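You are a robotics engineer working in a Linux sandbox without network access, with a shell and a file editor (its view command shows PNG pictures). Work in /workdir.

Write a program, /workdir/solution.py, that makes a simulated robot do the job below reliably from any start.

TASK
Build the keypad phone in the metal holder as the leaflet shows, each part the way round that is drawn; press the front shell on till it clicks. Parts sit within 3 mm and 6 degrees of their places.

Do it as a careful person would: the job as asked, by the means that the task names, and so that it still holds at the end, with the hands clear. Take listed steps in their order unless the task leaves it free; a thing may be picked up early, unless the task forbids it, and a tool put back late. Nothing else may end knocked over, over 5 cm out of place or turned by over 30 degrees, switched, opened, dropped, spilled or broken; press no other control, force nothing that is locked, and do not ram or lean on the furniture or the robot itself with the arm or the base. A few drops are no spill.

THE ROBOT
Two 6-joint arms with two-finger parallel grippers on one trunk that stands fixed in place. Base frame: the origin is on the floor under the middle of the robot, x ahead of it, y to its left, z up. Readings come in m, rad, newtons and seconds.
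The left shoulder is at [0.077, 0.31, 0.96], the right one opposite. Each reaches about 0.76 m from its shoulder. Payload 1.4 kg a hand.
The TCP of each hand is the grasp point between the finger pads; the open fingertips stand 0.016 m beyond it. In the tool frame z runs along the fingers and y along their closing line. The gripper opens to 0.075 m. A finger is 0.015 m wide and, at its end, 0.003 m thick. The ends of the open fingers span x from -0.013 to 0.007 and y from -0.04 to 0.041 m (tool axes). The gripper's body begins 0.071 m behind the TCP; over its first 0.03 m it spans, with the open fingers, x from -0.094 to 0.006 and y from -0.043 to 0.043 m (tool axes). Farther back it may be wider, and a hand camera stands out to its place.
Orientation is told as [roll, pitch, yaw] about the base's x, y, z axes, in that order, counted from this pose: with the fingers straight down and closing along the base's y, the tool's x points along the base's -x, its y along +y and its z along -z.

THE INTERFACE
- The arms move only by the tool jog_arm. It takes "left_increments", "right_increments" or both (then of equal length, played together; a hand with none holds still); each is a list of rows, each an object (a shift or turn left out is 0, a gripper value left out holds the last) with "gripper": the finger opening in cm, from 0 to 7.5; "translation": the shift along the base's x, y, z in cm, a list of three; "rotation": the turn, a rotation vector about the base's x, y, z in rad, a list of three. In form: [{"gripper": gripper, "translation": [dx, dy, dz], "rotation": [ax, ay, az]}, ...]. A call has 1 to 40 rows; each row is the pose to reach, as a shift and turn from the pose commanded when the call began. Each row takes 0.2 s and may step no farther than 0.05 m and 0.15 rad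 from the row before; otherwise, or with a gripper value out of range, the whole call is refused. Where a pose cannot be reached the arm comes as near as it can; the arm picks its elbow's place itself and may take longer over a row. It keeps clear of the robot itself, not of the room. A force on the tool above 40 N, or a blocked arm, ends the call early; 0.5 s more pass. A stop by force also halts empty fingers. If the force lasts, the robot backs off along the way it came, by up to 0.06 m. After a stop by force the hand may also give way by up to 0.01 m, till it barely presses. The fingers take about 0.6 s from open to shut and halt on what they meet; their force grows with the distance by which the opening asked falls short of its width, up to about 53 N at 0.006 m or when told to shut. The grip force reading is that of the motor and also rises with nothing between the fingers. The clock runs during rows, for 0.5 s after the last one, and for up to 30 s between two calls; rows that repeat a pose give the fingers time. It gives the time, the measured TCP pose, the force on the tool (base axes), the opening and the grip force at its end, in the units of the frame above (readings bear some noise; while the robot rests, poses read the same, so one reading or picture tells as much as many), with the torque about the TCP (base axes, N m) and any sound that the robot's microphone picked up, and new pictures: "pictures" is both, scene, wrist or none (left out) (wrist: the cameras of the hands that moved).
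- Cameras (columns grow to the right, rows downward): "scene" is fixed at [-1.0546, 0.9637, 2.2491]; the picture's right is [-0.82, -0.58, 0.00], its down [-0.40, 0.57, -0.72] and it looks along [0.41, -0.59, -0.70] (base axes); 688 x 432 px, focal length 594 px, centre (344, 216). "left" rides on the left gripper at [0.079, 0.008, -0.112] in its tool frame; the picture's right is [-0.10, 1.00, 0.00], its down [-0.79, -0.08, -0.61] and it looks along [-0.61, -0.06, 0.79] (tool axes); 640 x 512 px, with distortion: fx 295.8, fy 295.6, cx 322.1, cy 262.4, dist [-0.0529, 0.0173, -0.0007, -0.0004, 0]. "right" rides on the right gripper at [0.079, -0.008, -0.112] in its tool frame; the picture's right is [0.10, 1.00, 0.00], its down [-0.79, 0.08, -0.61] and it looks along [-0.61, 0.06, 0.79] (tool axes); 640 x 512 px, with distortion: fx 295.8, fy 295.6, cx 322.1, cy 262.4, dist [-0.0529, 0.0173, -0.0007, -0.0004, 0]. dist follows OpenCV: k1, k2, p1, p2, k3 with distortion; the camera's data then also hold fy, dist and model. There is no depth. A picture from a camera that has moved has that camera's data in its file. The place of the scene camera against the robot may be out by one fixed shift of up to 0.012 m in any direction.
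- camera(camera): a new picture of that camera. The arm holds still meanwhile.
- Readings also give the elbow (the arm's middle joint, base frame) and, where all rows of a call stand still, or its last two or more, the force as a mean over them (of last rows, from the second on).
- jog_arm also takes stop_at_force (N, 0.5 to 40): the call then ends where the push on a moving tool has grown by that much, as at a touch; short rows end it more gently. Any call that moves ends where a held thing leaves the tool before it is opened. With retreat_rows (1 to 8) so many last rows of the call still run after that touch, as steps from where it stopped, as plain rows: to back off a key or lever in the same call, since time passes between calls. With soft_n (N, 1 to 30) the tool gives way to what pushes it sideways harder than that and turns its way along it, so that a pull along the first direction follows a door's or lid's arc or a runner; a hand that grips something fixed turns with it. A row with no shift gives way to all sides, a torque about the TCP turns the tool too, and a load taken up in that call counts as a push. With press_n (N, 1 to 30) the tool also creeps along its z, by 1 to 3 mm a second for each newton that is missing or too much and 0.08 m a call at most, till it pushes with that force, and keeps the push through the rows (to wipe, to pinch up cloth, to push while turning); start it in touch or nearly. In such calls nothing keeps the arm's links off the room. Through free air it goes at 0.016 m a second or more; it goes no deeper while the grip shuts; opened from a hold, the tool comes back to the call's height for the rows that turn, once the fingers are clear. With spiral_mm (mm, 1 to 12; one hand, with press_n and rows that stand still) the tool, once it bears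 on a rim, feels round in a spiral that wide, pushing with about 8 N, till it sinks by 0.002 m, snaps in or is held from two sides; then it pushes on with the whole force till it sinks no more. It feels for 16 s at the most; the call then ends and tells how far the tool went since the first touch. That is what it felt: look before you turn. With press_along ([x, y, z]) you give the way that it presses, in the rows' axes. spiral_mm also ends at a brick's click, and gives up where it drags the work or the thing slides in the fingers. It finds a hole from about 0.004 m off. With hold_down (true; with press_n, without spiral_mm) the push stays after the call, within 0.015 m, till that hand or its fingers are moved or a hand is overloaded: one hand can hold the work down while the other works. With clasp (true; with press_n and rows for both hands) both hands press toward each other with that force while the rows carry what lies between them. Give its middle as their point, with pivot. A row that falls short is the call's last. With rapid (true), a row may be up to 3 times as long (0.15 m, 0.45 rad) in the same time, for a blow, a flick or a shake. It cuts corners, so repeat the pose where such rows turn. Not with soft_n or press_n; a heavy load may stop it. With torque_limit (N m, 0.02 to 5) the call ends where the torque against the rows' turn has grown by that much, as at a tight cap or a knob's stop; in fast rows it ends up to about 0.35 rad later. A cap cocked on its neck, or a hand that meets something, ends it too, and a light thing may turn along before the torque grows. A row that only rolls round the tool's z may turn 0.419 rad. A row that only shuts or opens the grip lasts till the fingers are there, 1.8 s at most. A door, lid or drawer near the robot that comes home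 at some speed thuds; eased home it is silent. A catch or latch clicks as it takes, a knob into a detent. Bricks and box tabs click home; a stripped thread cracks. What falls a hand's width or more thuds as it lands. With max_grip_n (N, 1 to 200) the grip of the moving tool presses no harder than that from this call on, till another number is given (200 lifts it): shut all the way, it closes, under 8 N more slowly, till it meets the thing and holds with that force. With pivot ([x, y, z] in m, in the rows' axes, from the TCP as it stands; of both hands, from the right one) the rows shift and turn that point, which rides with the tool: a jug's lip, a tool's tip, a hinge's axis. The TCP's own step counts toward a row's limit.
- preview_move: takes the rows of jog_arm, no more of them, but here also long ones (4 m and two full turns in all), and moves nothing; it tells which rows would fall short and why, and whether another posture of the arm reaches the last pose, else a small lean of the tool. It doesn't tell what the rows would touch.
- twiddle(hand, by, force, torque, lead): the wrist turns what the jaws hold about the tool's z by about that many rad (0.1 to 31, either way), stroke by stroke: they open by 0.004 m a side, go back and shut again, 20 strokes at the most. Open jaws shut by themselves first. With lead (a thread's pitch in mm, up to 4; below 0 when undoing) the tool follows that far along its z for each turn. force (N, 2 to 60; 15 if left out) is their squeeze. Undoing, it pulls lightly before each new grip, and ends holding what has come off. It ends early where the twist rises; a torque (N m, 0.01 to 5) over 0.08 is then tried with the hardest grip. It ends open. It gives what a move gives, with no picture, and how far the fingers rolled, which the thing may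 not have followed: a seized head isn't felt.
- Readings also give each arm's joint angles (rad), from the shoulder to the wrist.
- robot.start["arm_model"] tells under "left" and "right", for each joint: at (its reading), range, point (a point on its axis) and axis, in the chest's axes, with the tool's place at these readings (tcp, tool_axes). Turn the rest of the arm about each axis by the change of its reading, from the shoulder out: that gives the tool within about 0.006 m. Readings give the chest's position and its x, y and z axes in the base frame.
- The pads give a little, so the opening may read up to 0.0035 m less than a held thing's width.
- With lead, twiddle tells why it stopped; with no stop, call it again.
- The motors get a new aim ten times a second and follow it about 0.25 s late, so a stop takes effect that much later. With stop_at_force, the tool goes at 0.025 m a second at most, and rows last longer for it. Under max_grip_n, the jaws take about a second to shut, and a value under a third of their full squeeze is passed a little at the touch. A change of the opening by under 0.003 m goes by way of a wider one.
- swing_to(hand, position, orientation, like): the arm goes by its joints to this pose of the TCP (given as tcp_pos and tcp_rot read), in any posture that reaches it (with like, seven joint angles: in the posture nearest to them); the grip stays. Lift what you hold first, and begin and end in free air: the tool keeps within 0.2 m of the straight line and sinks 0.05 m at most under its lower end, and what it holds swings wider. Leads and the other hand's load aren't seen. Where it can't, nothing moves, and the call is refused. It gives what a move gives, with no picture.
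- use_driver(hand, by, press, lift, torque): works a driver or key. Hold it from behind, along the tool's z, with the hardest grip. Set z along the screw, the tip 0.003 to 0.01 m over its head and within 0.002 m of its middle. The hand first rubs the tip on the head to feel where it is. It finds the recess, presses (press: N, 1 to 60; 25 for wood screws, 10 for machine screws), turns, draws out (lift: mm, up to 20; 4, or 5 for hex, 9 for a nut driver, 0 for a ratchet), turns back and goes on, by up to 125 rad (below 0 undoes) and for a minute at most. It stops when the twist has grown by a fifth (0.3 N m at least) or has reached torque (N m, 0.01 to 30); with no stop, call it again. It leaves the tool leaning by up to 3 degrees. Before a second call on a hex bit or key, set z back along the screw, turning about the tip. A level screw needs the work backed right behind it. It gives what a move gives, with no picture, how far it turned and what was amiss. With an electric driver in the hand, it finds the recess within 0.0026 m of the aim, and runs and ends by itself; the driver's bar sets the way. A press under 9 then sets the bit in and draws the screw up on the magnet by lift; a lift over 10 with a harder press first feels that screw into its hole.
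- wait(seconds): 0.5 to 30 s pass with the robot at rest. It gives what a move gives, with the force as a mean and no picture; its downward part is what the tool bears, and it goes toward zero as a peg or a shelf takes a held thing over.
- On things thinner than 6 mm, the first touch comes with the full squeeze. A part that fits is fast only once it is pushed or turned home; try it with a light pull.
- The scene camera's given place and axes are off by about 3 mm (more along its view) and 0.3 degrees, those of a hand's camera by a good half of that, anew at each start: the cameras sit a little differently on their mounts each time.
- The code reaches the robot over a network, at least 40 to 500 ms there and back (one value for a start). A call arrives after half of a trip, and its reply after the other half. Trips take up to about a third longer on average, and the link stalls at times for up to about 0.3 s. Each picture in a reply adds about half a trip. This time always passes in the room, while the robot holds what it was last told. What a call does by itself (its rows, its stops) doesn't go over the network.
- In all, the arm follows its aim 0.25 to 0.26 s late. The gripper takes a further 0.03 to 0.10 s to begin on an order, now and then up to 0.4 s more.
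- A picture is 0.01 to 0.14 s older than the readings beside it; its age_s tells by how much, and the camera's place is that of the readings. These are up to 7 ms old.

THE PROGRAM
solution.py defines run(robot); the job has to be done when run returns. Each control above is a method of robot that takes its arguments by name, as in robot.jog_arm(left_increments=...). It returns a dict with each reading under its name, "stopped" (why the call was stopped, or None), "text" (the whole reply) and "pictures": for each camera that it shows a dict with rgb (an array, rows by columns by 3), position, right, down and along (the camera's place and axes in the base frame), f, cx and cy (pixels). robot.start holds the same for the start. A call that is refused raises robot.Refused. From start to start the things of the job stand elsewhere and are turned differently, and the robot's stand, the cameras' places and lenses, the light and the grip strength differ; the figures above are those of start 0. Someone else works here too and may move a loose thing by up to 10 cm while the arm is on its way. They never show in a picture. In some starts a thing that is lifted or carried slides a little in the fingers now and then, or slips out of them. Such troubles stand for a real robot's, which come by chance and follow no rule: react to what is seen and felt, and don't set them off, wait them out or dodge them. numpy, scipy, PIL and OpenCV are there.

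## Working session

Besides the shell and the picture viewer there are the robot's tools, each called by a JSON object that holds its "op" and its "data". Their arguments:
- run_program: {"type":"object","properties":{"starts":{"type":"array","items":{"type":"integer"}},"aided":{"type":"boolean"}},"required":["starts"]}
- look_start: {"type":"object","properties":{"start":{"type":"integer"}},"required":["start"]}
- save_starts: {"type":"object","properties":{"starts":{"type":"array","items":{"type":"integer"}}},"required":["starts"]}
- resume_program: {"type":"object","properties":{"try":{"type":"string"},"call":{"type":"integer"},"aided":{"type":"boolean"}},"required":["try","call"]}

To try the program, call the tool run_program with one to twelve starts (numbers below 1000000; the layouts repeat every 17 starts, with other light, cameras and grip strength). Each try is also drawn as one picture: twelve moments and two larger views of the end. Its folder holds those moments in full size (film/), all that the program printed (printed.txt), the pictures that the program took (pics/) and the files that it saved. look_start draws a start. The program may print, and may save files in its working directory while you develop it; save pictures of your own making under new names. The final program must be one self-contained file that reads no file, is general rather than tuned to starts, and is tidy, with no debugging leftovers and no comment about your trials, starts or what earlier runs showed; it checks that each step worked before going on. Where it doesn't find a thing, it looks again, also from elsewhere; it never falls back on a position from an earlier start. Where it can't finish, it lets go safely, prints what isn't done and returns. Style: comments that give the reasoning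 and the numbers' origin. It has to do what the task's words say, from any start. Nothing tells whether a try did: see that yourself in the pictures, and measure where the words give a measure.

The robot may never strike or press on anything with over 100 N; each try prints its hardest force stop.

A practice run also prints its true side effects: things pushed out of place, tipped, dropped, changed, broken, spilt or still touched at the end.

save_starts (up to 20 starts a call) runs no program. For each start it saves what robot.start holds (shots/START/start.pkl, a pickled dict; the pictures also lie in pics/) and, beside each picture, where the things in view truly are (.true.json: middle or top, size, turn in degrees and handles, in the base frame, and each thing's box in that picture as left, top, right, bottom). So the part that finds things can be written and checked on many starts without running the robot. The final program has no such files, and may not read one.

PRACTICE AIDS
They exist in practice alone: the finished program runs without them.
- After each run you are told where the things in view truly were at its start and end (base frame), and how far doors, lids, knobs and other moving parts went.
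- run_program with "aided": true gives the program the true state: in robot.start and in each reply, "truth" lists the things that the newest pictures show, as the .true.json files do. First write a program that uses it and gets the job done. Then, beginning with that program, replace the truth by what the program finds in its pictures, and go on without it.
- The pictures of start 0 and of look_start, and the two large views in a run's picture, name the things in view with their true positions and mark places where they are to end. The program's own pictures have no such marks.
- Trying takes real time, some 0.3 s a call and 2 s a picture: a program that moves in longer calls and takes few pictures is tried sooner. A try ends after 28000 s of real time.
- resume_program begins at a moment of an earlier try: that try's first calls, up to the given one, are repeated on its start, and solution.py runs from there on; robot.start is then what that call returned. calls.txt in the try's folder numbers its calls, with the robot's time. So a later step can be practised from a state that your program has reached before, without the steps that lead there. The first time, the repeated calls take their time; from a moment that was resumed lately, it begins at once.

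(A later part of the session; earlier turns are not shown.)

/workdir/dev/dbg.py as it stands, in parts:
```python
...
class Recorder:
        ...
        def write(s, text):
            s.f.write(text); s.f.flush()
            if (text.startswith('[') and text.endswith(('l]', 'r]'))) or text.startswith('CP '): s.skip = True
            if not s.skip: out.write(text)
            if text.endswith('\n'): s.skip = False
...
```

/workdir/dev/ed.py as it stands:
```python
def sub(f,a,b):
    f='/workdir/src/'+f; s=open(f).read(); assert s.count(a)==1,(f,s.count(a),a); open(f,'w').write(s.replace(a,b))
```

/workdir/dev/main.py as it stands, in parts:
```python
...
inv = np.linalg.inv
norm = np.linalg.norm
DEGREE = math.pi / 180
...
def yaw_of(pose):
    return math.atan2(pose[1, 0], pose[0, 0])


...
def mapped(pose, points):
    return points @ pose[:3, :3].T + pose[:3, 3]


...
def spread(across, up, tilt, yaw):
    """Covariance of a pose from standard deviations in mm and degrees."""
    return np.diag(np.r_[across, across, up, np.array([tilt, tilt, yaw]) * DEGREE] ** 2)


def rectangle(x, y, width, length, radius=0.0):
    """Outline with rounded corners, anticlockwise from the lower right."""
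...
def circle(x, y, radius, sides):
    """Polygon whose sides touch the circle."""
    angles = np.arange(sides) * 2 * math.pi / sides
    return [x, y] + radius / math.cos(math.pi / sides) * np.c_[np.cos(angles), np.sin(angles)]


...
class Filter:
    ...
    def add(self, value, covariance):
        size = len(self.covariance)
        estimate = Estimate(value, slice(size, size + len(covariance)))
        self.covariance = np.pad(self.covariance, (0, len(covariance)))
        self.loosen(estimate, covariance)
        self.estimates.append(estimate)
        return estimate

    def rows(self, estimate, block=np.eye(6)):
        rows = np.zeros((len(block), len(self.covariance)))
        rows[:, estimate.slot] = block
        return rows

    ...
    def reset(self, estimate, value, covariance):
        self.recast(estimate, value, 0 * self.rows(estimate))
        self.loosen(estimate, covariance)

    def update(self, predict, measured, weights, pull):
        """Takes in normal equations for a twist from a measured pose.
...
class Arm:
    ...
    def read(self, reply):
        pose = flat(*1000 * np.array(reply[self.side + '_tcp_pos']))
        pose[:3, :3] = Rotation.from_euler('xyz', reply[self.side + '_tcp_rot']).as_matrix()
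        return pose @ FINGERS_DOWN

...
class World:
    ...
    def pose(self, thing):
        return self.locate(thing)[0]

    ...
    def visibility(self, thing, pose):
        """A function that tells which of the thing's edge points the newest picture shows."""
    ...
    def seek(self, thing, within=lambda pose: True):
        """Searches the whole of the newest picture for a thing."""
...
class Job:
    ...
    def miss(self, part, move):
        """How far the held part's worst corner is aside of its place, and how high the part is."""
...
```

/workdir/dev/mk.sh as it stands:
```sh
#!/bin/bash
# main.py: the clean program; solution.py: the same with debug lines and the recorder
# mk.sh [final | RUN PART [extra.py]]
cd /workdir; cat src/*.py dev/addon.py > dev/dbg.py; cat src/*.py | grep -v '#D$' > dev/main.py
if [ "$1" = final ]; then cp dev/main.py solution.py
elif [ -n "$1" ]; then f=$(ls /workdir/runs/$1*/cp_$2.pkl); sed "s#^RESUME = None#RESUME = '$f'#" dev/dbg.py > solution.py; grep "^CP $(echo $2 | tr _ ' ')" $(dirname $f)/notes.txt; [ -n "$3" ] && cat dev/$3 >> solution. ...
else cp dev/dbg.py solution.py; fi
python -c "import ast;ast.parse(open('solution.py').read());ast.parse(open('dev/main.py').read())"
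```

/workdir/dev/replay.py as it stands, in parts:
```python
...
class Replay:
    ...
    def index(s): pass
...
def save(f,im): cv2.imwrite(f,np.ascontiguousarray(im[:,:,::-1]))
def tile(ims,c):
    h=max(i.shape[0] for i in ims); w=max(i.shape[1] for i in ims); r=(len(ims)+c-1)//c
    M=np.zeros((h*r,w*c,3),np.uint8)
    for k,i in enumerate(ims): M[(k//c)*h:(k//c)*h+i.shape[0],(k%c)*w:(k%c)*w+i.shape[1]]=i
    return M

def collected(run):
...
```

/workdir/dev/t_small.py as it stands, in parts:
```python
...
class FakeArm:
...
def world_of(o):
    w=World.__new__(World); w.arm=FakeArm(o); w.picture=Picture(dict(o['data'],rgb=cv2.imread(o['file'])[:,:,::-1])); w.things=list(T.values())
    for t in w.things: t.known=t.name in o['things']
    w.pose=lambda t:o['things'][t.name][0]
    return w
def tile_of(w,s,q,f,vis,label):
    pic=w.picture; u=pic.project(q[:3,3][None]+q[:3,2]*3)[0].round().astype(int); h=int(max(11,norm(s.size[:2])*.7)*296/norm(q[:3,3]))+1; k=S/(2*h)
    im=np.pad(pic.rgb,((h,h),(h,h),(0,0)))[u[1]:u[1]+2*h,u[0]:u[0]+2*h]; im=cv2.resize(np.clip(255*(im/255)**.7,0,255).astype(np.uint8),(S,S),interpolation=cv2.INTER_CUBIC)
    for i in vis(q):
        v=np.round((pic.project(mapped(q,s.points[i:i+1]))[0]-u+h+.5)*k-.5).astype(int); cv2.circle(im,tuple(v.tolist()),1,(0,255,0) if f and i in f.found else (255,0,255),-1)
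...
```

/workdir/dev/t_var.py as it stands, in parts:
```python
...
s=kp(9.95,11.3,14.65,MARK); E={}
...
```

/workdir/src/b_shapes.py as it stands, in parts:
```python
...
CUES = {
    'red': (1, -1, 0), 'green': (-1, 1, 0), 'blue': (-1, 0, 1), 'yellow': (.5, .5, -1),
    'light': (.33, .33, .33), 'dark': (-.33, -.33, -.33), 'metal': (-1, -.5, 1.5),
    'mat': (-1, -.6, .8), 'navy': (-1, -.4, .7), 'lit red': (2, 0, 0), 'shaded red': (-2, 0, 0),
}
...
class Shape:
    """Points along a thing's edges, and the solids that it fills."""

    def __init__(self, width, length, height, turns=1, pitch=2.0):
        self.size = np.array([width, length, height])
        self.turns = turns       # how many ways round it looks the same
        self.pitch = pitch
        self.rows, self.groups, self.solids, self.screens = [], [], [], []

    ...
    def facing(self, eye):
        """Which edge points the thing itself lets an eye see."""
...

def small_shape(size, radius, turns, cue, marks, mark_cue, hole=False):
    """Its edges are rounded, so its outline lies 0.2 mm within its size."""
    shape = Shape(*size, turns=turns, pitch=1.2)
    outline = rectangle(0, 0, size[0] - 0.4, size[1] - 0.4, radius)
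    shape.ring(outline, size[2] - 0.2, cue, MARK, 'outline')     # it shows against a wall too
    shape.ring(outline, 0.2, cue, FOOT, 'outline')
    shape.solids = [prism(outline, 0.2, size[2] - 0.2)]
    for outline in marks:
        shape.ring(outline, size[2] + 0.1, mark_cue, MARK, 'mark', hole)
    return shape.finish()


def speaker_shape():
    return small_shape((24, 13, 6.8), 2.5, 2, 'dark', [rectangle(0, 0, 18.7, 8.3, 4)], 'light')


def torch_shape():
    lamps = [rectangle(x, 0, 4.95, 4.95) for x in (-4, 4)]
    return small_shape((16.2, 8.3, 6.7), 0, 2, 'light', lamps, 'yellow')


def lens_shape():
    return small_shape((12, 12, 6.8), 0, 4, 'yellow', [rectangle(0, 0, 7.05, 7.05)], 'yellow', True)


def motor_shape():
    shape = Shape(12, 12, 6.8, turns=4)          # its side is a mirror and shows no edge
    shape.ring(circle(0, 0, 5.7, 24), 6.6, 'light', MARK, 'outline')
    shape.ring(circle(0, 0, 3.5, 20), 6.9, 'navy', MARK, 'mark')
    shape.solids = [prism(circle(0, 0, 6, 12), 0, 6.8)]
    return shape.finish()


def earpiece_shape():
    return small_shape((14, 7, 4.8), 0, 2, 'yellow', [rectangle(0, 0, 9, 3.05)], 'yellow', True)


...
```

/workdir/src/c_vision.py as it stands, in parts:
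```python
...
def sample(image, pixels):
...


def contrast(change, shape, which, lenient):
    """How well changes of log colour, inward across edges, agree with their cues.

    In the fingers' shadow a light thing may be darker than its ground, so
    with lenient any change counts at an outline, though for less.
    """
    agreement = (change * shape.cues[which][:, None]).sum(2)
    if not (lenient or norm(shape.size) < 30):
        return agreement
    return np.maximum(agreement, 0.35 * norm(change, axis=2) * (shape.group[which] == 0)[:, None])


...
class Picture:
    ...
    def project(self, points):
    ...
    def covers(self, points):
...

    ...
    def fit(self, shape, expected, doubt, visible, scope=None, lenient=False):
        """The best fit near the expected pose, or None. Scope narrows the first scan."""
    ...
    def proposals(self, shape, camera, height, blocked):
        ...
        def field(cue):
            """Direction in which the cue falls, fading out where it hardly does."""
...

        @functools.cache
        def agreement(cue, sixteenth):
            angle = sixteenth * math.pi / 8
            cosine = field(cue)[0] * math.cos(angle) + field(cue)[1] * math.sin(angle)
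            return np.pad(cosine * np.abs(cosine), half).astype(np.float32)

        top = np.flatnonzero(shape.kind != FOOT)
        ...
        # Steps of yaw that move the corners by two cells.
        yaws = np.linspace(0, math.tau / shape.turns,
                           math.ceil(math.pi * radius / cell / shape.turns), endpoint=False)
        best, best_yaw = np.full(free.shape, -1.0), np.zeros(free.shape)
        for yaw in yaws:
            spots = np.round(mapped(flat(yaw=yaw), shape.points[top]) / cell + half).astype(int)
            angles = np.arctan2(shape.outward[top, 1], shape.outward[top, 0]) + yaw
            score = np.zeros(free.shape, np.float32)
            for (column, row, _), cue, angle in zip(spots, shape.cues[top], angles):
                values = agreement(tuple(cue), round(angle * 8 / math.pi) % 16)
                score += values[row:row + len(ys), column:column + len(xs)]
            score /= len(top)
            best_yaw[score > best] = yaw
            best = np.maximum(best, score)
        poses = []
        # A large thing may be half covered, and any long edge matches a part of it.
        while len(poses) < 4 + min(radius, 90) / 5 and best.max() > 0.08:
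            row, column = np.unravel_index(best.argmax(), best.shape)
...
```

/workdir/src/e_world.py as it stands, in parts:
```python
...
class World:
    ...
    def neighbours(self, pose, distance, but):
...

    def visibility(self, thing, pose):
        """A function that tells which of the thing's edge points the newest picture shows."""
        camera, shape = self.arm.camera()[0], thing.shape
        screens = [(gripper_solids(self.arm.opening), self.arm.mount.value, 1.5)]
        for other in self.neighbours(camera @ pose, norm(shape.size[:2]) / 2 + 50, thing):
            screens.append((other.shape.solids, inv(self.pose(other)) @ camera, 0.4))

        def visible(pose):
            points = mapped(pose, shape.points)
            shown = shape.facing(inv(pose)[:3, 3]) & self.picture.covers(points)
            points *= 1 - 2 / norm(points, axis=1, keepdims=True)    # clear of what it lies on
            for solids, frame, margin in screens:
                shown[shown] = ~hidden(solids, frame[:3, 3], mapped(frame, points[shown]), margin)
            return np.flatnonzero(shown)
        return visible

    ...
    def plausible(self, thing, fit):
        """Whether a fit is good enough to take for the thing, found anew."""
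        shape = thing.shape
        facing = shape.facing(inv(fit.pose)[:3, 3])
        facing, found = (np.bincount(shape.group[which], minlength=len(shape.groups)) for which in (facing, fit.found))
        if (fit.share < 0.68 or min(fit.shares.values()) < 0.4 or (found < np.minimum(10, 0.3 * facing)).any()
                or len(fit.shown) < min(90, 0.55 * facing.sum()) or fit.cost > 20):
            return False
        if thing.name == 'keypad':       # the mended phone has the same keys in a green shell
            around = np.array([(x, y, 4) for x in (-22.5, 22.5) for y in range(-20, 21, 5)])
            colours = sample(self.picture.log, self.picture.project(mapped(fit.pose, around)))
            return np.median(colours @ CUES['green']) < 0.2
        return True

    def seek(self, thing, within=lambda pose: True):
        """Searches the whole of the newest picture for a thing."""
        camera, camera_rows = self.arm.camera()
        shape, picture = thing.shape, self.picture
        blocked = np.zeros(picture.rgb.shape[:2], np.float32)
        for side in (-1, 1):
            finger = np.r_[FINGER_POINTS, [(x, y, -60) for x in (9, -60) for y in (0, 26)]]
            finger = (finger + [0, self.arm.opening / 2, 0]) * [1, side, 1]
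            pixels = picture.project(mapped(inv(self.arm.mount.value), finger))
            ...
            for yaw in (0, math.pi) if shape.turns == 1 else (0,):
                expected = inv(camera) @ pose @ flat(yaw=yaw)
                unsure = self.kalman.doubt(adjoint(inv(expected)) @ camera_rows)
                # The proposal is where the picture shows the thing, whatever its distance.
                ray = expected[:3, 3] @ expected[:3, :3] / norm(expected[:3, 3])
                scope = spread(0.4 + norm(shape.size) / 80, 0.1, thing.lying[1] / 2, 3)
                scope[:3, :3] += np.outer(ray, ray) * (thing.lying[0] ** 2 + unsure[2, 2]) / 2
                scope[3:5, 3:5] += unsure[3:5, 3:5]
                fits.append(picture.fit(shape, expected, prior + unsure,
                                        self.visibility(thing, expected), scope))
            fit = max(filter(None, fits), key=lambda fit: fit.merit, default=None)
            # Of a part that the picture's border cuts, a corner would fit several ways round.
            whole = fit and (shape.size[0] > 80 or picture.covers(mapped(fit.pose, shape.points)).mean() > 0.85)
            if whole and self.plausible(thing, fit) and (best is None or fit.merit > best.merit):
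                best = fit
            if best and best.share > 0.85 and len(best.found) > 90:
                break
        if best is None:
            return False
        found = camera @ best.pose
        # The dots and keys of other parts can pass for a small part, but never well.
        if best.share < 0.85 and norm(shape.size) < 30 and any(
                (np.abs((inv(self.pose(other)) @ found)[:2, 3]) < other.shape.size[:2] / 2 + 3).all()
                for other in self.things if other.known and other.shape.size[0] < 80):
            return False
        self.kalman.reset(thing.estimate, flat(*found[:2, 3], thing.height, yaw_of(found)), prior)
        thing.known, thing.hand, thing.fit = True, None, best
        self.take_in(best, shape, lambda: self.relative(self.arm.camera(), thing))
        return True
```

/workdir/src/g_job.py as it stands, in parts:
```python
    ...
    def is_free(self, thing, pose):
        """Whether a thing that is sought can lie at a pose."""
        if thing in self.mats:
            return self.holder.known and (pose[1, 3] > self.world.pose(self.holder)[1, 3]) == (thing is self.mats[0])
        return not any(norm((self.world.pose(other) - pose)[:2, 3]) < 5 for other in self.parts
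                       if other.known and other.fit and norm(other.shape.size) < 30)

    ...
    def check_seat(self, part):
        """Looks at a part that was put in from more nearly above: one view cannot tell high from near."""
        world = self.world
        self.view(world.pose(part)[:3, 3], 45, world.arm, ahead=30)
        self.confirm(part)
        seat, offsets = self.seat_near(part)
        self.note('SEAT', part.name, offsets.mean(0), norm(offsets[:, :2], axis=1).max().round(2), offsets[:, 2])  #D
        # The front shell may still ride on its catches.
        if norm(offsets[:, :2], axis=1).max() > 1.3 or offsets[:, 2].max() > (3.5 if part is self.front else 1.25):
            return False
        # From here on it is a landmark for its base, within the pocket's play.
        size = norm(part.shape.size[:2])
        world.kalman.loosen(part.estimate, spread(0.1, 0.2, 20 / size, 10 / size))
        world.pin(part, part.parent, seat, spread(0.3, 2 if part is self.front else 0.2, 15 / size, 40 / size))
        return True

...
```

```bash
cd /workdir/dev; python - <<'E'
from ed import sub
sub('b_shapes.py',"marks, mark_cue, hole=False):","marks, mark_cue):")
sub('b_shapes.py',"MARK, 'mark', hole)","MARK, 'mark')")
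sub('b_shapes.py',"7.05)], 'yellow', True)","7.05)], 'dark')")
sub('b_shapes.py',"3.05)], 'yellow', True)","3.05)], 'dark')")
E
bash mk.sh; cat > t_seek.py <<'E'
"""t_seek.py PARTS STEP RUN.. : whole-picture search against the logged poses"""
from t_small import *
names=sys.argv[1].split(','); step=int(sys.argv[2]); C={}; ims=[]; miss=[]
BAD=dict(x.split(':') for x in 'earpiece023_start23:179 loudspeaker023_start18:322 motor015_start63:100'.split())
for run in sys.argv[3:]:
    job=Job(Replay(run)); w=job.world; K=w.kalman; cam=K.add(np.eye(4),spread(1,1,.3,.3)); last={}; L=collected(run); first={}
    for o in L:
        for n,t in o['things'].items(): first.setdefault(n,t)
    last=dict(first)
    for k,o in enumerate(L):
        last.update({n:t for n,t in o['things'].items() if o['n']<int(BAD.get(n+run,9999))})
        if k%step or o['opening']<30 or 'holder' not in o['things']: continue
        w.picture=Picture(dict(o['data'],rgb=cv2.imread(o['file'])[:,:,::-1])); w.arm=FakeArm(o); w.arm.camera=lambda:(cam.value,K.rows(cam))
        for name in names:
            K.reset(cam,o['cam'].copy(),spread(1,1,.3,.3))
            for t in w.things:
                t.known=t.name in o['things'] and t.name!=name; t.hand=None
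                if t.known: K.reset(t.estimate,o['things'][t.name][0].copy(),spread(.5,.5,.3,.3))
            part=[t for t in w.things if t.name==name][0]; s=part.shape
            if name not in last or last[name][1]: continue
            p=last[name][0]; q=inv(o['cam'])@p; vis=w.visibility(part,q); d=norm(q[:3,3])
            covered='main board' in last and last['main board'][2] and part.parent.name=='rear shell' or last.get('front shell',(0,0,0))[2]
            inview=not covered and w.picture.covers(mapped(q,s.points)).all() and len(vis(q))>.6*s.facing(inv(q)[:3,3]).sum()
            got=w.seek(part); key=name,('phone' if norm((p-o['things']['holder'][0])[:2,3])<60 else 'loose')
            c=C.setdefault(key,dict(near=0,nearhit=0,far=0,farhit=0,false=0,views=0)); c['views']+=1
            right=got and norm((w.pose(part)-p)[:2,3])<4+d/50
            if inview and d<300: z='near' if d<215 else 'far'; c[z]+=1; c[z+'hit']+=bool(right)
            if got and not right:
                c['false']+=1; f=part.fit; ims.append(tile_of(w,s,f.pose,f,lambda q:f.shown,f'{run[-2:]}/{o["n"]} {name[:5]} {f.share:.2f} {f.shares.get("mark",0):.2f}'))
            if inview and d<215 and not right:
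                f=w.picture.fit(s,q,spread(1,1,1,1),vis); miss.append(tile_of(w,s,f.pose if f else q,f,vis,f'MISS {run[-2:]}/{o["n"]} {f.share if f else 0:.2f}'))
for k,c in C.items(): print(k,c)
sel=lambda L,n:[L[int(i)] for i in np.unique(np.linspace(0,len(L)-1,n).round())] if L else []
if ims+miss: save('/tmp/a.png',tile(sel(ims,12)+sel(miss,12),6))
E
rm -f /tmp/a.png; R="023_start18 023_start21 023_start23 023_start24 015_start19 015_start63 018_start21"; (python t_small.py "rear camera,earpiece" $R > /tmp/o1; cat /tmp/o1; time python t_seek.py "torch,loudspeaker,motor,rear camera,earpiece" 2 023_start18 023_start21 023_start23 023_start24 015_start19)
```

```text
rear camera loose  153 share [0.82 0.85 0.92 0.96] false slides 0 | perturbed: back 0.99 wrong&high 0
rear camera held    39 share [0.69 0.85 0.91 0.95] false slides 0 | perturbed: back 0.95 wrong&high 2
rear camera phone   10 share [0.7  0.74 0.9  0.96] false slides 0 | perturbed: back 1.0 wrong&high 0
earpiece    loose   16 share [0.66 0.78 0.84 0.93] false slides 0 | perturbed: back 1.0 wrong&high 0
earpiece    held    22 share [0.67 0.73 0.79 0.84] false slides 1 | perturbed: back 0.86 wrong&high 3
earpiece    phone    3 share [0.79 0.8  0.81 0.83] false slides 0 | perturbed: back 0.67 wrong&high 1
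('torch', 'loose') {'near': 9, 'nearhit': 9, 'far': 41, 'farhit': 35, 'false': 0, 'views': 120}
('loudspeaker', 'loose') {'near': 30, 'nearhit': 26, 'far': 8, 'farhit': 5, 'false': 3, 'views': 137}
('motor', 'loose') {'near': 16, 'nearhit': 16, 'far': 18, 'farhit': 17, 'false': 27, 'views': 181}
('rear camera', 'loose') {'near': 25, 'nearhit': 25, 'far': 24, 'farhit': 22, 'false': 0, 'views': 185}
('earpiece', 'loose') {'near': 1, 'nearhit': 0, 'far': 20, 'farhit': 10, 'false': 1, 'views': 230}
('torch', 'phone') {'near': 17, 'nearhit': 15, 'far': 17, 'farhit': 9, 'false': 0, 'views': 151}
('loudspeaker', 'phone') {'near': 17, 'nearhit': 0, 'far': 16, 'farhit': 0, 'false': 4, 'views': 134}
('motor', 'phone') {'near': 8, 'nearhit': 8, 'far': 13, 'farhit': 12, 'false': 6, 'views': 90}
('rear camera', 'phone') {'near': 6, 'nearhit': 1, 'far': 14, 'farhit': 0, 'false': 0, 'views': 86}
('earpiece', 'phone') {'near': 3, 'nearhit': 0, 'far': 5, 'farhit': 0, 'false': 0, 'views': 26}
real	4m20.011s
user	4m39.398s
sys	0m13.536s
```

View /tmp/a.png

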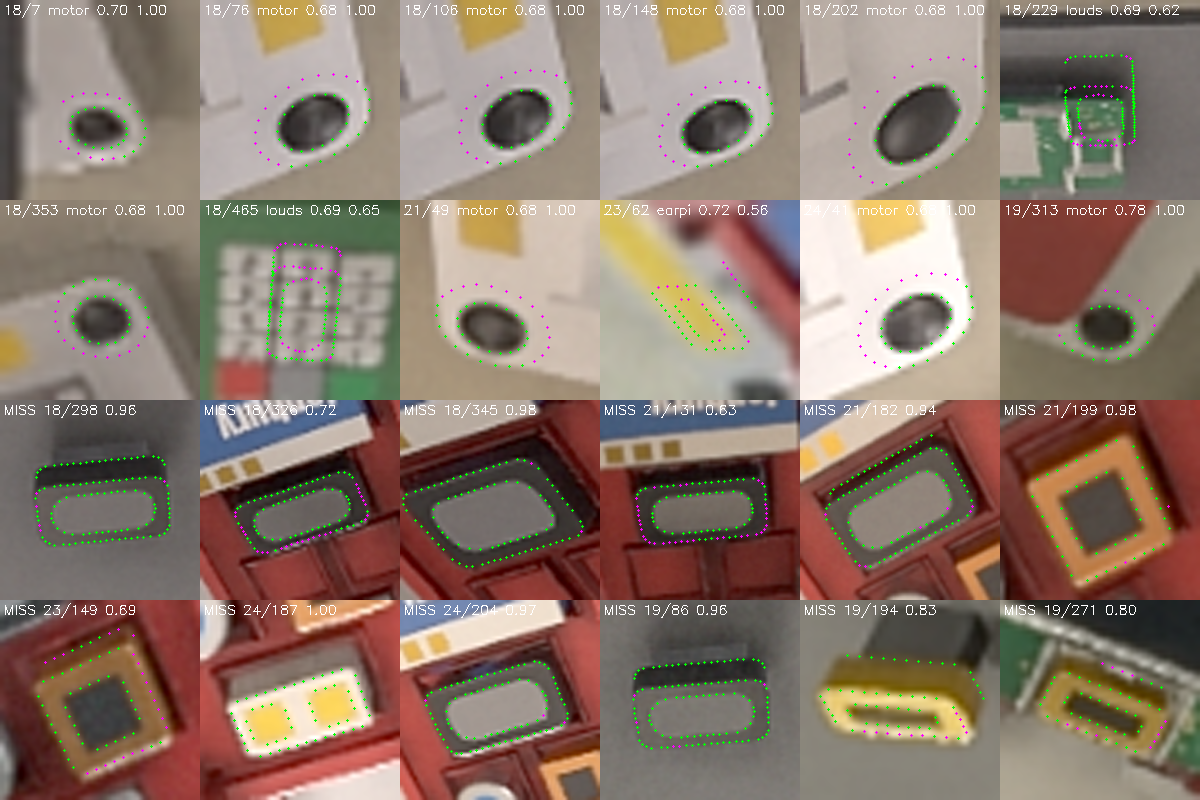

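```bash
cd /workdir/dev; python - <<'E'
from ed import sub
sub('../dev/t_seek.py',"            got=w.seek(part);","""            pr=[]; P0=Picture.proposals; w.picture.proposals=lambda *a:(pr.extend(P0(w.picture,*a)),pr)[1]
            got=w.seek(part);""")
sub('../dev/t_seek.py',"                f=w.picture.fit(s,q,spread(1,1,1,1),vis);","""                dd=[norm(np.diff(w.picture.project(mapped(inv(o['cam']),np.array([mapped(x,np.array([0,0,s.size[2]])) for x in (u,p)]))),axis=0)) for u in pr]; j=int(np.argmin(dd)) if dd else -1
                if os.environ.get('V'): print(run,o['n'],name,len(pr),'rank',j,'px',np.round(dd[j],1) if dd else '', 'yaw',round(yaw_of(inv(p)@pr[j])/DEGREE) if dd else '','dz',round(p[2,3]-part.height,1))
                f=w.picture.fit(s,q,spread(1,1,1,1),vis);""")
sub('../dev/t_seek.py',"            pr=[];","            if os.environ.get('NEAR') and not (inview and d<215): continue\n            pr=[];")
E
time NEAR=1 V=1 python t_seek.py "torch,loudspeaker,rear camera,earpiece" 2 023_start18 023_start21 023_start24 015_start19 | cut -c1-100 | grep -v "^("
```

```text
023_start18 298 loudspeaker 7 rank 2 px 6.2 yaw 0 dz -0.2
023_start18 300 loudspeaker 7 rank 2 px 255.4 yaw 107 dz -0.2
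023_start18 317 loudspeaker 7 rank 1 px 22.9 yaw -1 dz -0.3
023_start18 326 loudspeaker 7 rank 0 px 18.9 yaw -1 dz -0.3
023_start18 331 loudspeaker 7 rank 0 px 24.6 yaw -1 dz -0.3
023_start18 341 loudspeaker 7 rank 6 px 35.6 yaw -1 dz -0.3
023_start18 345 loudspeaker 7 rank 2 px 28.9 yaw -1 dz -0.3
023_start21 113 loudspeaker 7 rank 1 px 6.0 yaw -178 dz -0.0
023_start21 131 loudspeaker 7 rank 0 px 21.5 yaw 180 dz -0.6
023_start21 158 torch 6 rank 0 px 0.6 yaw 6 dz -0.6
023_start21 158 loudspeaker 7 rank 3 px 30.3 yaw 180 dz -0.6
023_start21 182 loudspeaker 7 rank 6 px 17.6 yaw 90 dz -0.6
023_start21 182 rear camera 6 rank 0 px 0.9 yaw 0 dz -0.2
023_start21 199 loudspeaker 7 rank 4 px 18.0 yaw 90 dz -0.6
023_start21 199 rear camera 6 rank 0 px 1.2 yaw 0 dz -0.2
023_start24 134 loudspeaker 7 rank 1 px 21.2 yaw 0 dz -0.8
023_start24 159 loudspeaker 7 rank 3 px 31.8 yaw 0 dz -0.6
023_start24 187 torch 6 rank 0 px 0.7 yaw 6 dz -0.6
023_start24 187 loudspeaker 7 rank 1 px 31.9 yaw -90 dz -0.6
023_start24 187 rear camera 6 rank 0 px 2.3 yaw 0 dz -0.3
023_start24 204 loudspeaker 7 rank 0 px 23.7 yaw -90 dz -0.6
023_start24 204 rear camera 6 rank 1 px 14.0 yaw 0 dz -0.3
015_start19 86 loudspeaker 7 rank 2 px 6.5 yaw -175 dz 0.3
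015_start19 102 loudspeaker 7 rank 0 px 20.4 yaw -180 dz -0.7
015_start19 187 loudspeaker 7 rank 3 px 23.7 yaw 90 dz -0.4
015_start19 194 earpiece 6 rank 1 px 6.0 yaw -12 dz -0.4
015_start19 264 earpiece 6 rank 0 px 0.5 yaw -6 dz 8.2
015_start19 266 earpiece 6 rank 3 px 83.2 yaw -89 dz 8.2
015_start19 271 earpiece 6 rank 4 px 87.7 yaw -89 dz 8.2
real	0m24.230s
user	0m29.667s
sys	0m1.023s
```

```bash
cd /workdir/dev; python - <<'E'
from ed import sub
sub('b_shapes.py',"2.5, 2, 'dark', [rectangle(0, 0, 18.7","2.5, 2, 'blue', [rectangle(0, 0, 18.7")
sub('e_world.py','''            return np.median(colours @ CUES['green']) < 0.2
        return True
''','''            return np.median(colours @ CUES['green']) < 0.2
        if thing.name == 'motor':        # the holder's screws look like it, but are not blue
            centre, ring = (sample(self.picture.log, self.picture.project(mapped(
                fit.pose, np.c_[circle(0, 0, radius, 8), np.full(8, 6.8)]))).mean(0) for radius in (1.5, 4.6))
            if (centre - ring) @ CUES['blue'] < 0.2:
                return False
        # Any clutter gives a small part's outline some edges; its mark tells it.
        return fit.shares.get('mark', 0) > 0.8 or not shape.is_small
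''')
sub('e_world.py','''        # The dots and keys of other parts can pass for a small part, but never well.
        if best.share < 0.85 and norm(shape.size) < 30 and any(
                (np.abs((inv(self.pose(other)) @ found)[:2, 3]) < other.shape.size[:2] / 2 + 3).all()
                for other in self.things if other.known and other.shape.size[0] < 80):
            return False
''','')
sub('b_shapes.py',"        self.turns = turns ","        self.is_small = norm(self.size) < 30\n        self.turns = turns ")
sub('c_vision.py',"lenient or norm(shape.size) < 30","lenient or shape.is_small")
sub('g_job.py',"norm(other.shape.size) < 30","other.shape.is_small")
E
bash mk.sh; rm -f /tmp/a.png; (time V=1 python t_seek.py "torch,loudspeaker,motor" 3 023_start18 023_start21 023_start23 023_start24 015_start19 > /tmp/o1; cp /tmp/a.png /tmp/a1.png) & (sed 's#/tmp/a.png#/tmp/a2.png#' t_seek.py > t_seek2.py; V=1 python t_seek2.py "rear camera,earpiece" 2 023_start18 023_start21 023_start23 023_start24 015_start19 015_start63 > /tmp/o2); wait; cat /tmp/o1 /tmp/o2 | cut -c1-120; python -c "
import cv2,numpy as np
I=[cv2.imread(f'/tmp/a{k}.png') for k in '12']; cv2.imwrite('/tmp/a.png',np.vstack(I))"
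```

```text
023_start18 204 torch 6 rank 0 px 1.0 yaw 1 dz -0.2
023_start18 207 torch 6 rank 0 px 0.4 yaw 1 dz -0.1
023_start18 219 loudspeaker 7 rank 6 px 109.1 yaw 82 dz -0.1
023_start18 224 loudspeaker 7 rank 6 px 126.3 yaw 82 dz -0.2
023_start18 265 torch 6 rank 0 px 0.4 yaw 7 dz 6.1
023_start18 300 loudspeaker 7 rank 2 px 89.8 yaw 0 dz -0.2
023_start21 57 torch 6 rank 0 px 1.0 yaw 3 dz -0.0
023_start21 60 torch 6 rank 0 px 0.8 yaw 3 dz -0.1
023_start21 71 loudspeaker 7 rank 4 px 126.2 yaw -178 dz -0.3
023_start21 115 loudspeaker 7 rank 2 px 201.8 yaw -14 dz -0.0
023_start21 131 loudspeaker 7 rank 0 px 0.9 yaw 180 dz -0.6
023_start23 42 loudspeaker 7 rank 3 px 109.9 yaw -81 dz -0.2
023_start23 45 loudspeaker 7 rank 3 px 119.2 yaw -98 dz -0.1
023_start24 30 loudspeaker 7 rank 0 px 207.1 yaw 85 dz -0.2
023_start24 35 loudspeaker 7 rank 1 px 192.1 yaw 85 dz -0.1
023_start24 68 loudspeaker 7 rank 6 px 107.0 yaw 85 dz -0.1
023_start24 73 loudspeaker 7 rank 0 px 104.8 yaw -4 dz -0.1
023_start24 115 loudspeaker 7 rank 6 px 150.4 yaw 20 dz -0.2
023_start24 118 loudspeaker 7 rank 1 px 90.4 yaw -4 dz -0.1
023_start24 121 loudspeaker 7 rank 1 px 90.2 yaw -4 dz -0.2
023_start24 134 torch 6 rank 0 px 0.4 yaw -6 dz -0.6
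015_start19 86 loudspeaker 7 rank 3 px 130.9 yaw -175 dz 0.3
015_start19 89 loudspeaker 7 rank 1 px 91.5 yaw -3 dz 0.2
015_start19 92 loudspeaker 7 rank 4 px 95.7 yaw -175 dz 0.2
015_start19 102 torch 6 rank 0 px 0.8 yaw 174 dz -0.6
015_start19 167 torch 6 rank 0 px 0.5 yaw 174 dz -0.5
('torch', 'loose') {'near': 6, 'nearhit': 2, 'far': 23, 'farhit': 2, 'false': 0, 'views': 79}
('loudspeaker', 'loose') {'near': 18, 'nearhit': 1, 'far': 7, 'farhit': 0, 'false': 0, 'views': 92}
('motor', 'loose') {'near': 8, 'nearhit': 8, 'far': 9, 'farhit': 8, 'false': 1, 'views': 121}
('torch', 'phone') {'near': 17, 'nearhit': 13, 'far': 9, 'farhit': 2, 'false': 0, 'views': 103}
('loudspeaker', 'phone') {'near': 15, 'nearhit': 14, 'far': 9, 'farhit': 6, 'false': 0, 'views': 90}
('motor', 'phone') {'near': 7, 'nearhit': 7, 'far': 8, 'farhit': 7, 'false': 4, 'views': 61}
023_start24 204 rear camera 6 rank 1 px 14.0 yaw 0 dz -0.3
015_start19 194 earpiece 6 rank 1 px 6.0 yaw -12 dz -0.4
015_start19 264 earpiece 6 rank 0 px 0.5 yaw -6 dz 8.2
015_start19 266 earpiece 6 rank 3 px 83.2 yaw -89 dz 8.2
015_start19 271 earpiece 6 rank 4 px 87.7 yaw -89 dz 8.2
015_start63 159 rear camera 6 rank 2 px 16.3 yaw 0 dz 0.0
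('rear camera', 'loose') {'near': 32, 'nearhit': 32, 'far': 25, 'farhit': 22, 'false': 0, 'views': 207}
('earpiece', 'loose') {'near': 1, 'nearhit': 0, 'far': 25, 'farhit': 14, 'false': 1, 'views': 286}
('rear camera', 'phone') {'near': 7, 'nearhit': 5, 'far': 15, 'farhit': 2, 'false': 0, 'views': 120}
('earpiece', 'phone') {'near': 3, 'nearhit': 0, 'far': 5, 'farhit': 0, 'false': 0, 'views': 26}
real	2m13.824s
user	2m7.267s
sys	0m6.502s
```

View /tmp/a.png

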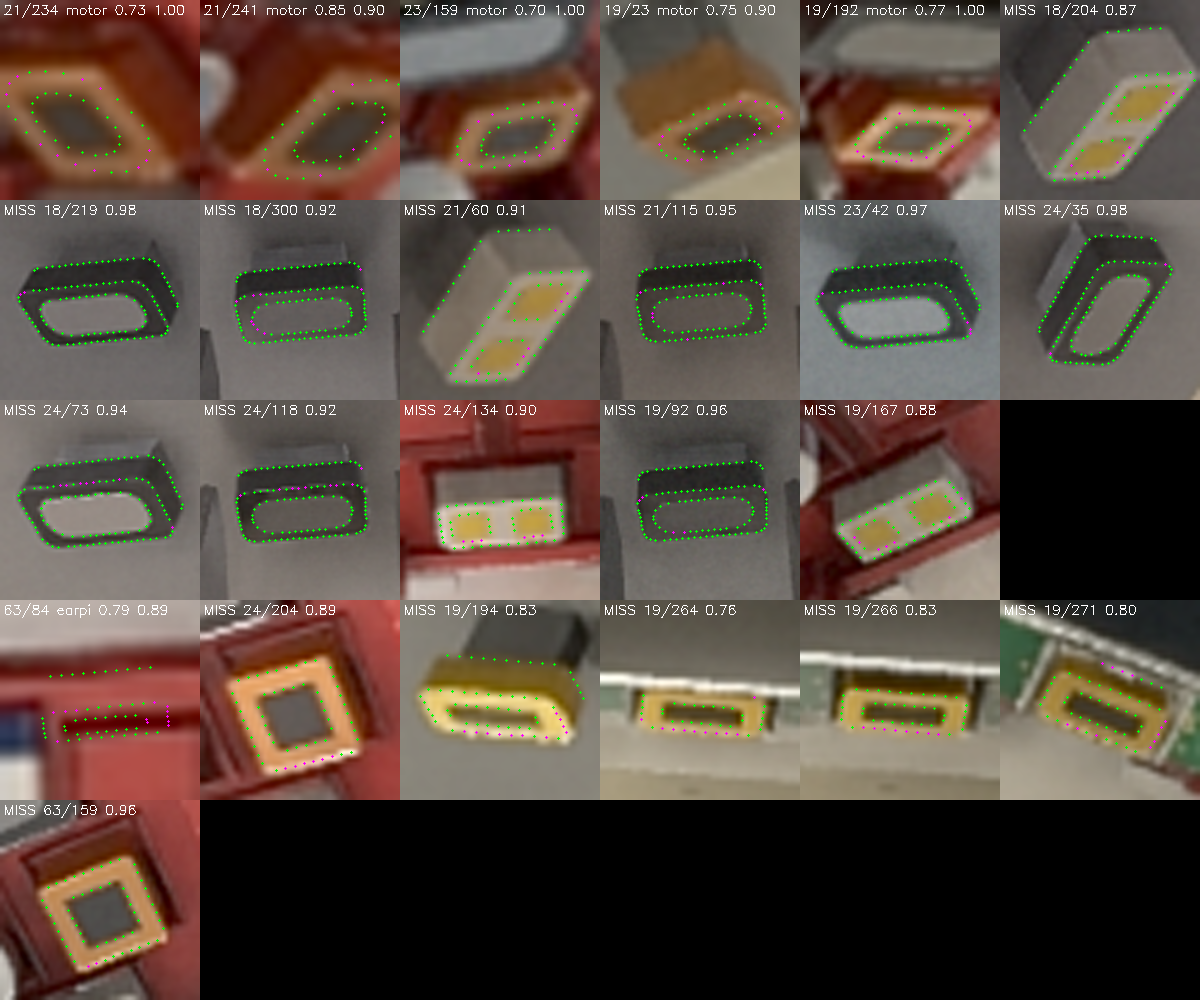

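```bash
cd /workdir/dev; cat > t_tint.py <<'E'
from t_small import *
views=[(run,o) for run in sys.argv[2:] for o in collected(run)]
for name in sys.argv[1].split(','):
    part=T[name]; s=part.shape; D=[]
    for run,o in views:
        if name not in o['things'] or 'holder' not in o['things']: continue
        p,held,inst,sh=o['things'][name]; q=inv(o['cam'])@p
        if norm(q[:3,3])>300 or not sh or held: continue
        if o['n']>=int(dict(x.split(':') for x in 'earpiece023_start23:179 torch023_start18:254 loudspeaker023_start18:322 motor015_start63:100'.split()).get(name+run,9999)): continue
        w=world_of(o); pic=w.picture; vis=w.visibility(part,q); f=pic.fit(s,q,spread(.4,.4,1,1),vis,lenient=held)
        if not f: continue
        k=f.shown[s.group[f.shown]==1]
        if len(k)<16: continue
        a,b=(np.median(sample(pic.log,pic.project(mapped(f.pose,s.points[k]+d*s.outward[k]))),0) for d in (1,-1.4)); D.append(np.r_[-np.diff(a),-np.diff(b-a),f.shares['mark'],f.shares.get('outline',1)])
    print(name,len(D),'frame R-G G-B | mark-frame R-G G-B | shares'); print(np.percentile(np.array(D),[0,3,50,97,100],axis=0))
E
R="023_start18 023_start21 023_start23 023_start24 015_start19 015_start63 018_start21"; python t_tint.py "torch,loudspeaker,motor,rear camera,earpiece" $R
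```

```text
torch 266 frame R-G G-B | mark-frame R-G G-B | shares
[[-0.01  0.06  0.04  0.21  0.25  0.67]
 [ 0.01  0.09  0.05  0.27  0.33  0.8 ]
 [ 0.12  0.17  0.11  0.53  0.79  1.  ]
 [ 0.17  0.24  0.13  0.9   1.    1.  ]
 [ 0.2   0.29  0.15  1.01  1.    1.  ]]
loudspeaker 244 frame R-G G-B | mark-frame R-G G-B | shares
[[-0.05 -0.02 -0.08 -0.05  0.47  0.45]
 [-0.03 -0.01 -0.03 -0.03  0.77  0.49]
 [ 0.08  0.07 -0.01 -0.    0.97  0.78]
 [ 0.12  0.12  0.01  0.02  1.    0.98]
 [ 0.13  0.13  0.04  0.03  1.    1.  ]]
motor 208 frame R-G G-B | mark-frame R-G G-B | shares
[[-0.08 -0.05 -0.48 -0.43  0.6   0.42]
 [-0.04 -0.03 -0.4  -0.41  0.75  0.58]
 [ 0.05  0.05 -0.3  -0.32  1.    0.88]
 [ 0.1   0.12 -0.15 -0.19  1.    1.  ]
 [ 0.11  0.13 -0.1  -0.16  1.    1.  ]]
rear camera 245 frame R-G G-B | mark-frame R-G G-B | shares
[[ 0.26  0.3  -0.42 -0.57  0.75  0.53]
 [ 0.3   0.34 -0.41 -0.55  1.    0.69]
 [ 0.42  0.5  -0.31 -0.39  1.    0.93]
 [ 0.5   0.65 -0.09 -0.11  1.    1.  ]
 [ 0.52  0.67 -0.03 -0.07  1.    1.  ]]
earpiece 60 frame R-G G-B | mark-frame R-G G-B | shares
[[ 0.15  0.43 -0.18 -0.66  0.72  0.6 ]
 [ 0.15  0.43 -0.18 -0.57  0.88  0.6 ]
 [ 0.22  0.56 -0.06 -0.29  1.    0.78]
 [ 0.27  0.72  0.1   0.27  1.    0.98]
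 [ 0.3   0.77  0.1   0.32  1.    1.  ]]
```

```bash
cd /workdir/dev; python - <<'E'
from ed import sub
sub('b_shapes.py','''def small_shape(size, radius, turns, cue, marks, mark_cue):
    """Its edges are rounded, so its outline lies 0.2 mm within its size."""
    shape = Shape(*size, turns=turns, pitch=1.2)''','''def small_shape(size, radius, turns, tint, cue, marks, mark_cue):
    """Its edges are rounded, so its outline lies 0.2 mm within its size."""
    shape = Shape(*size, turns=turns, pitch=1.2, tint=tint)''')
sub('b_shapes.py',"turns=1, pitch=2.0):","turns=1, pitch=2.0, tint=None):")
sub('b_shapes.py',"        self.is_small = norm(self.size) < 30\n","        self.is_small = tint is not None\n        self.tint = tint         # of a small part's top around its mark: log(R / G) and log(G / B)\n")
sub('b_shapes.py',"2.5, 2, 'blue', [rectangle(0, 0, 18.7","2.5, 2, (0.05, 0.05), 'dark', [rectangle(0, 0, 18.7")
sub('b_shapes.py',"0, 2, 'light', lamps","0, 2, (0.1, 0.15), 'light', lamps")
sub('b_shapes.py',"0, 4, 'yellow', [","0, 4, (0.4, 0.5), 'yellow', [")
sub('b_shapes.py',"0, 2, 'yellow', [","0, 2, (0.2, 0.6), 'yellow', [")
sub('b_shapes.py',"Shape(12, 12, 6.8, turns=4)          # its","Shape(12, 12, 6.8, turns=4, tint=(0.05, 0.05))       # its")
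s=open('/workdir/src/e_world.py').read(); a=s.index("        if (fit.share < 0.68 or min"); b=s.index("    def seek(")
s=s[:a]+'''        if (min(fit.shares.values()) < 0.4 or (found < np.minimum(10, 0.3 * facing)).any()
                or len(fit.shown) < min(90, 0.55 * facing.sum()) or fit.cost > 20):
            return False

        def colour(points):
            return np.median(sample(self.picture.log, self.picture.project(mapped(fit.pose, points))), 0)

        if shape.is_small:
            # Any clutter gives so short an outline some edges: the mark and the colour must fit too.
            marks = fit.shown[shape.group[fit.shown] == 1]
            around, within = (colour(shape.points[marks] + out * shape.outward[marks]) for out in (1, -1.4))
            if thing.name == 'motor' and (within - around) @ CUES['blue'] < 0.2:
                return False             # one of the holder's screws
            return fit.share + fit.shares['mark'] > 1.45 and norm(np.diff(around) + shape.tint) < 0.3
        if thing.name == 'keypad':       # the mended phone has the same keys in a green shell
            if colour(np.array([(x, y, 4) for x in (-22.5, 22.5) for y in range(-20, 21, 5)])) @ CUES['green'] > 0.2:
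                return False
        return fit.share > 0.68

'''+s[b:]
open('/workdir/src/e_world.py','w').write(s)
sub('c_vision.py','''        def agreement(cue, sixteenth):
            angle = sixteenth * math.pi / 8
            cosine = field(cue)[0] * math.cos(angle) + field(cue)[1] * math.sin(angle)
            return np.pad(cosine * np.abs(cosine), half).astype(np.float32)
''','''        def agreement(cue, sixteenth, lenient):
            def squared(cue, angle):
                cosine = field(cue)[0] * math.cos(angle) + field(cue)[1] * math.sin(angle)
                return cosine * np.abs(cosine)
            angle = sixteenth * math.pi / 8
            value = squared(cue, angle)
            if lenient:      # an edge of either sign counts, and one that runs across counts against
                value = 0.4 * value + 0.3 * sum(np.abs(squared(other, angle)) - np.abs(squared(other, angle + math.pi / 2))
                                                for other in (CUES['light'], CUES['red']))
            return np.pad(value, half).astype(np.float32)
''')
sub('c_vision.py','''            for (column, row, _), cue, angle in zip(spots, shape.cues[top], angles):
                values = agreement(tuple(cue), round(angle * 8 / math.pi) % 16)''','''            for (column, row, _), cue, angle, group in zip(spots, shape.cues[top], angles, shape.group[top]):
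                values = agreement(tuple(cue), round(angle * 8 / math.pi) % 16, shape.is_small and group == 0)''')
E
cat > seekall.sh <<'E'
cd /workdir/dev; rm -f /tmp/a*.png; (V=1 python t_seek.py "torch,loudspeaker,motor" 3 023_start18 023_start21 023_start23 023_start24 015_start19 > /tmp/o1; cp /tmp/a.png /tmp/a1.png) & (sed 's#/tmp/a.png#/tmp/a2.png#' t_seek.py > t_seek2.py; V=1 python t_seek2.py "rear camera,earpiece" 2 023_start18 023_start21 023_start23 023_start24 015_start19 015_start63 > /tmp/o2); wait; cat /tmp/o1 /tmp/o2 | cut -c1-120; python -c "
import cv2,numpy as np,glob
I=[cv2.imread(f) for f in sorted(glob.glob('/tmp/a[12].png'))]; cv2.imwrite('/tmp/a.png',np.vstack(I))"
E
bash mk.sh; bash seekall.sh
```

```text
023_start21 131 loudspeaker 7 rank 3 px 0.7 yaw -172 dz -0.6
023_start24 187 loudspeaker 7 rank 2 px 0.2 yaw 0 dz -0.6
('torch', 'loose') {'near': 6, 'nearhit': 6, 'far': 23, 'farhit': 14, 'false': 0, 'views': 79}
('loudspeaker', 'loose') {'near': 18, 'nearhit': 18, 'far': 7, 'farhit': 7, 'false': 0, 'views': 92}
('motor', 'loose') {'near': 8, 'nearhit': 8, 'far': 9, 'farhit': 8, 'false': 2, 'views': 121}
('torch', 'phone') {'near': 17, 'nearhit': 17, 'far': 9, 'farhit': 3, 'false': 0, 'views': 103}
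('loudspeaker', 'phone') {'near': 15, 'nearhit': 13, 'far': 9, 'farhit': 4, 'false': 1, 'views': 90}
('motor', 'phone') {'near': 7, 'nearhit': 7, 'far': 8, 'farhit': 8, 'false': 0, 'views': 61}
015_start19 264 earpiece 6 rank 0 px 1.0 yaw -6 dz 8.2
015_start19 266 earpiece 6 rank 0 px 0.4 yaw -6 dz 8.2
015_start19 271 earpiece 6 rank 1 px 0.3 yaw -6 dz 8.2
('rear camera', 'loose') {'near': 32, 'nearhit': 32, 'far': 25, 'farhit': 23, 'false': 0, 'views': 207}
('earpiece', 'loose') {'near': 1, 'nearhit': 1, 'far': 25, 'farhit': 20, 'false': 0, 'views': 286}
('rear camera', 'phone') {'near': 7, 'nearhit': 7, 'far': 15, 'farhit': 10, 'false': 0, 'views': 120}
('earpiece', 'phone') {'near': 3, 'nearhit': 0, 'far': 5, 'farhit': 0, 'false': 0, 'views': 26}
```

View /tmp/a1.png

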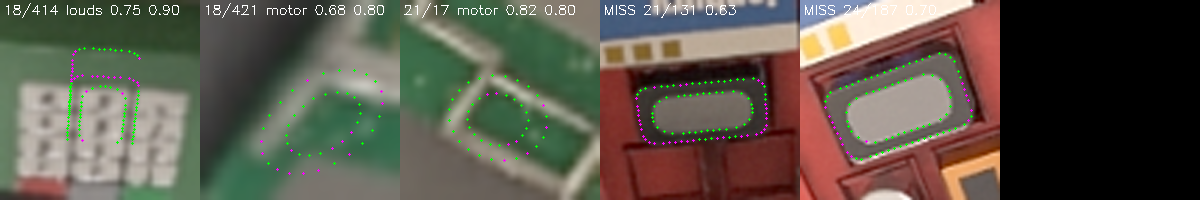

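```bash
cd /workdir/dev; python - <<'E'
from ed import sub
sub('e_world.py','''            if thing.name == 'motor' and (within - around) @ CUES['blue'] < 0.2:
                return False             # one of the holder's screws
''','''            if thing.name == 'motor' and np.diff(within - around).min() < 0.08:
                return False             # its mark is blue, unlike the holder's screws
''')
sub('e_world.py','''    def visibility(self, thing, pose):
        """A function that tells which of the thing's edge points the newest picture shows."""''','''    def visibility(self, thing, pose, alone=False):
        """A function that tells which of the thing's edge points the newest picture shows."""''')
sub('e_world.py',"        for other in self.neighbours(camera @ pose, norm(shape.size[:2]) / 2 + 50, thing):","        for other in () if alone else self.neighbours(camera @ pose, norm(shape.size[:2]) / 2 + 50, thing):")
sub('e_world.py','''                fits.append(picture.fit(shape, expected, prior + unsure,
                                        self.visibility(thing, expected), scope))''','''                # A small part may lie higher than expected, on what would otherwise hide it.
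                visible = self.visibility(thing, expected, alone=shape.is_small)
                fits.append(picture.fit(shape, expected, prior + unsure, visible, scope))''')
sub('e_world.py','''            # Of a part that the picture's border cuts, a corner would fit several ways round.
            whole = fit and (shape.size[0] > 80 or picture.covers(mapped(fit.pose, shape.points)).mean() > 0.85)
''','''            # Of a part that the picture's border or a finger cuts, a corner would fit several ways round.
            whole = fit and (shape.size[0] > 80 or len(self.visibility(thing, fit.pose, alone=True)(fit.pose))
                             > 0.85 * shape.facing(inv(fit.pose)[:3, 3]).sum())
''')
E
bash mk.sh; bash seekall.sh
```

```text
023_start23 103 loudspeaker 7 rank 2 px 3.8 yaw -179 dz -0.3
('torch', 'loose') {'near': 6, 'nearhit': 6, 'far': 23, 'farhit': 14, 'false': 0, 'views': 79}
('loudspeaker', 'loose') {'near': 18, 'nearhit': 18, 'far': 7, 'farhit': 7, 'false': 0, 'views': 92}
('motor', 'loose') {'near': 8, 'nearhit': 8, 'far': 9, 'farhit': 8, 'false': 0, 'views': 121}
('torch', 'phone') {'near': 17, 'nearhit': 17, 'far': 9, 'farhit': 3, 'false': 0, 'views': 103}
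('loudspeaker', 'phone') {'near': 15, 'nearhit': 14, 'far': 9, 'farhit': 4, 'false': 5, 'views': 90}
('motor', 'phone') {'near': 7, 'nearhit': 7, 'far': 8, 'farhit': 7, 'false': 0, 'views': 61}
015_start19 266 earpiece 6 rank 0 px 0.4 yaw -6 dz 8.2
('rear camera', 'loose') {'near': 32, 'nearhit': 32, 'far': 25, 'farhit': 23, 'false': 0, 'views': 207}
('earpiece', 'loose') {'near': 1, 'nearhit': 1, 'far': 25, 'farhit': 20, 'false': 0, 'views': 286}
('rear camera', 'phone') {'near': 7, 'nearhit': 7, 'far': 15, 'farhit': 10, 'false': 0, 'views': 120}
('earpiece', 'phone') {'near': 3, 'nearhit': 2, 'far': 5, 'farhit': 1, 'false': 0, 'views': 26}
```

View /tmp/a1.png

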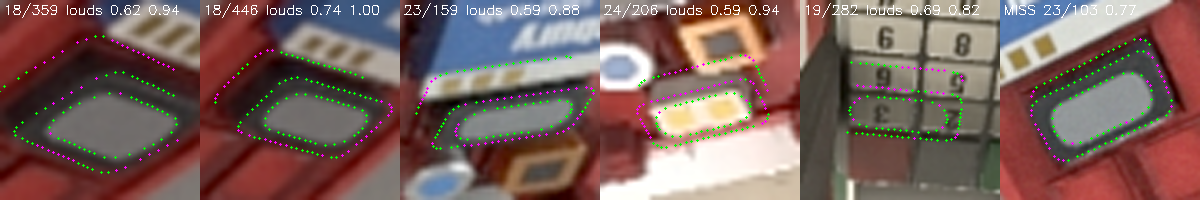

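```bash
cd /workdir/dev; python - <<'E'
from ed import sub
sub('g_job.py',"axis=1).max() > 1.3 or","axis=1).max() > 1.6 or")
sub('e_world.py',"return fit.share + fit.shares['mark'] > 1.45 and","return fit.share + fit.shares.get('mark', 0) > 1.45 and")
E
grep -n "fit.shares\|marks = " ../src/e_world.py; bash mk.sh
```

```text
155:        if (min(fit.shares.values()) < 0.4 or (found < np.minimum(10, 0.3 * facing)).any()
164:            marks = fit.shown[shape.group[fit.shown] == 1]
168:            return fit.share + fit.shares.get('mark', 0) > 1.45 and norm(np.diff(around) + shape.tint) < 0.3
```

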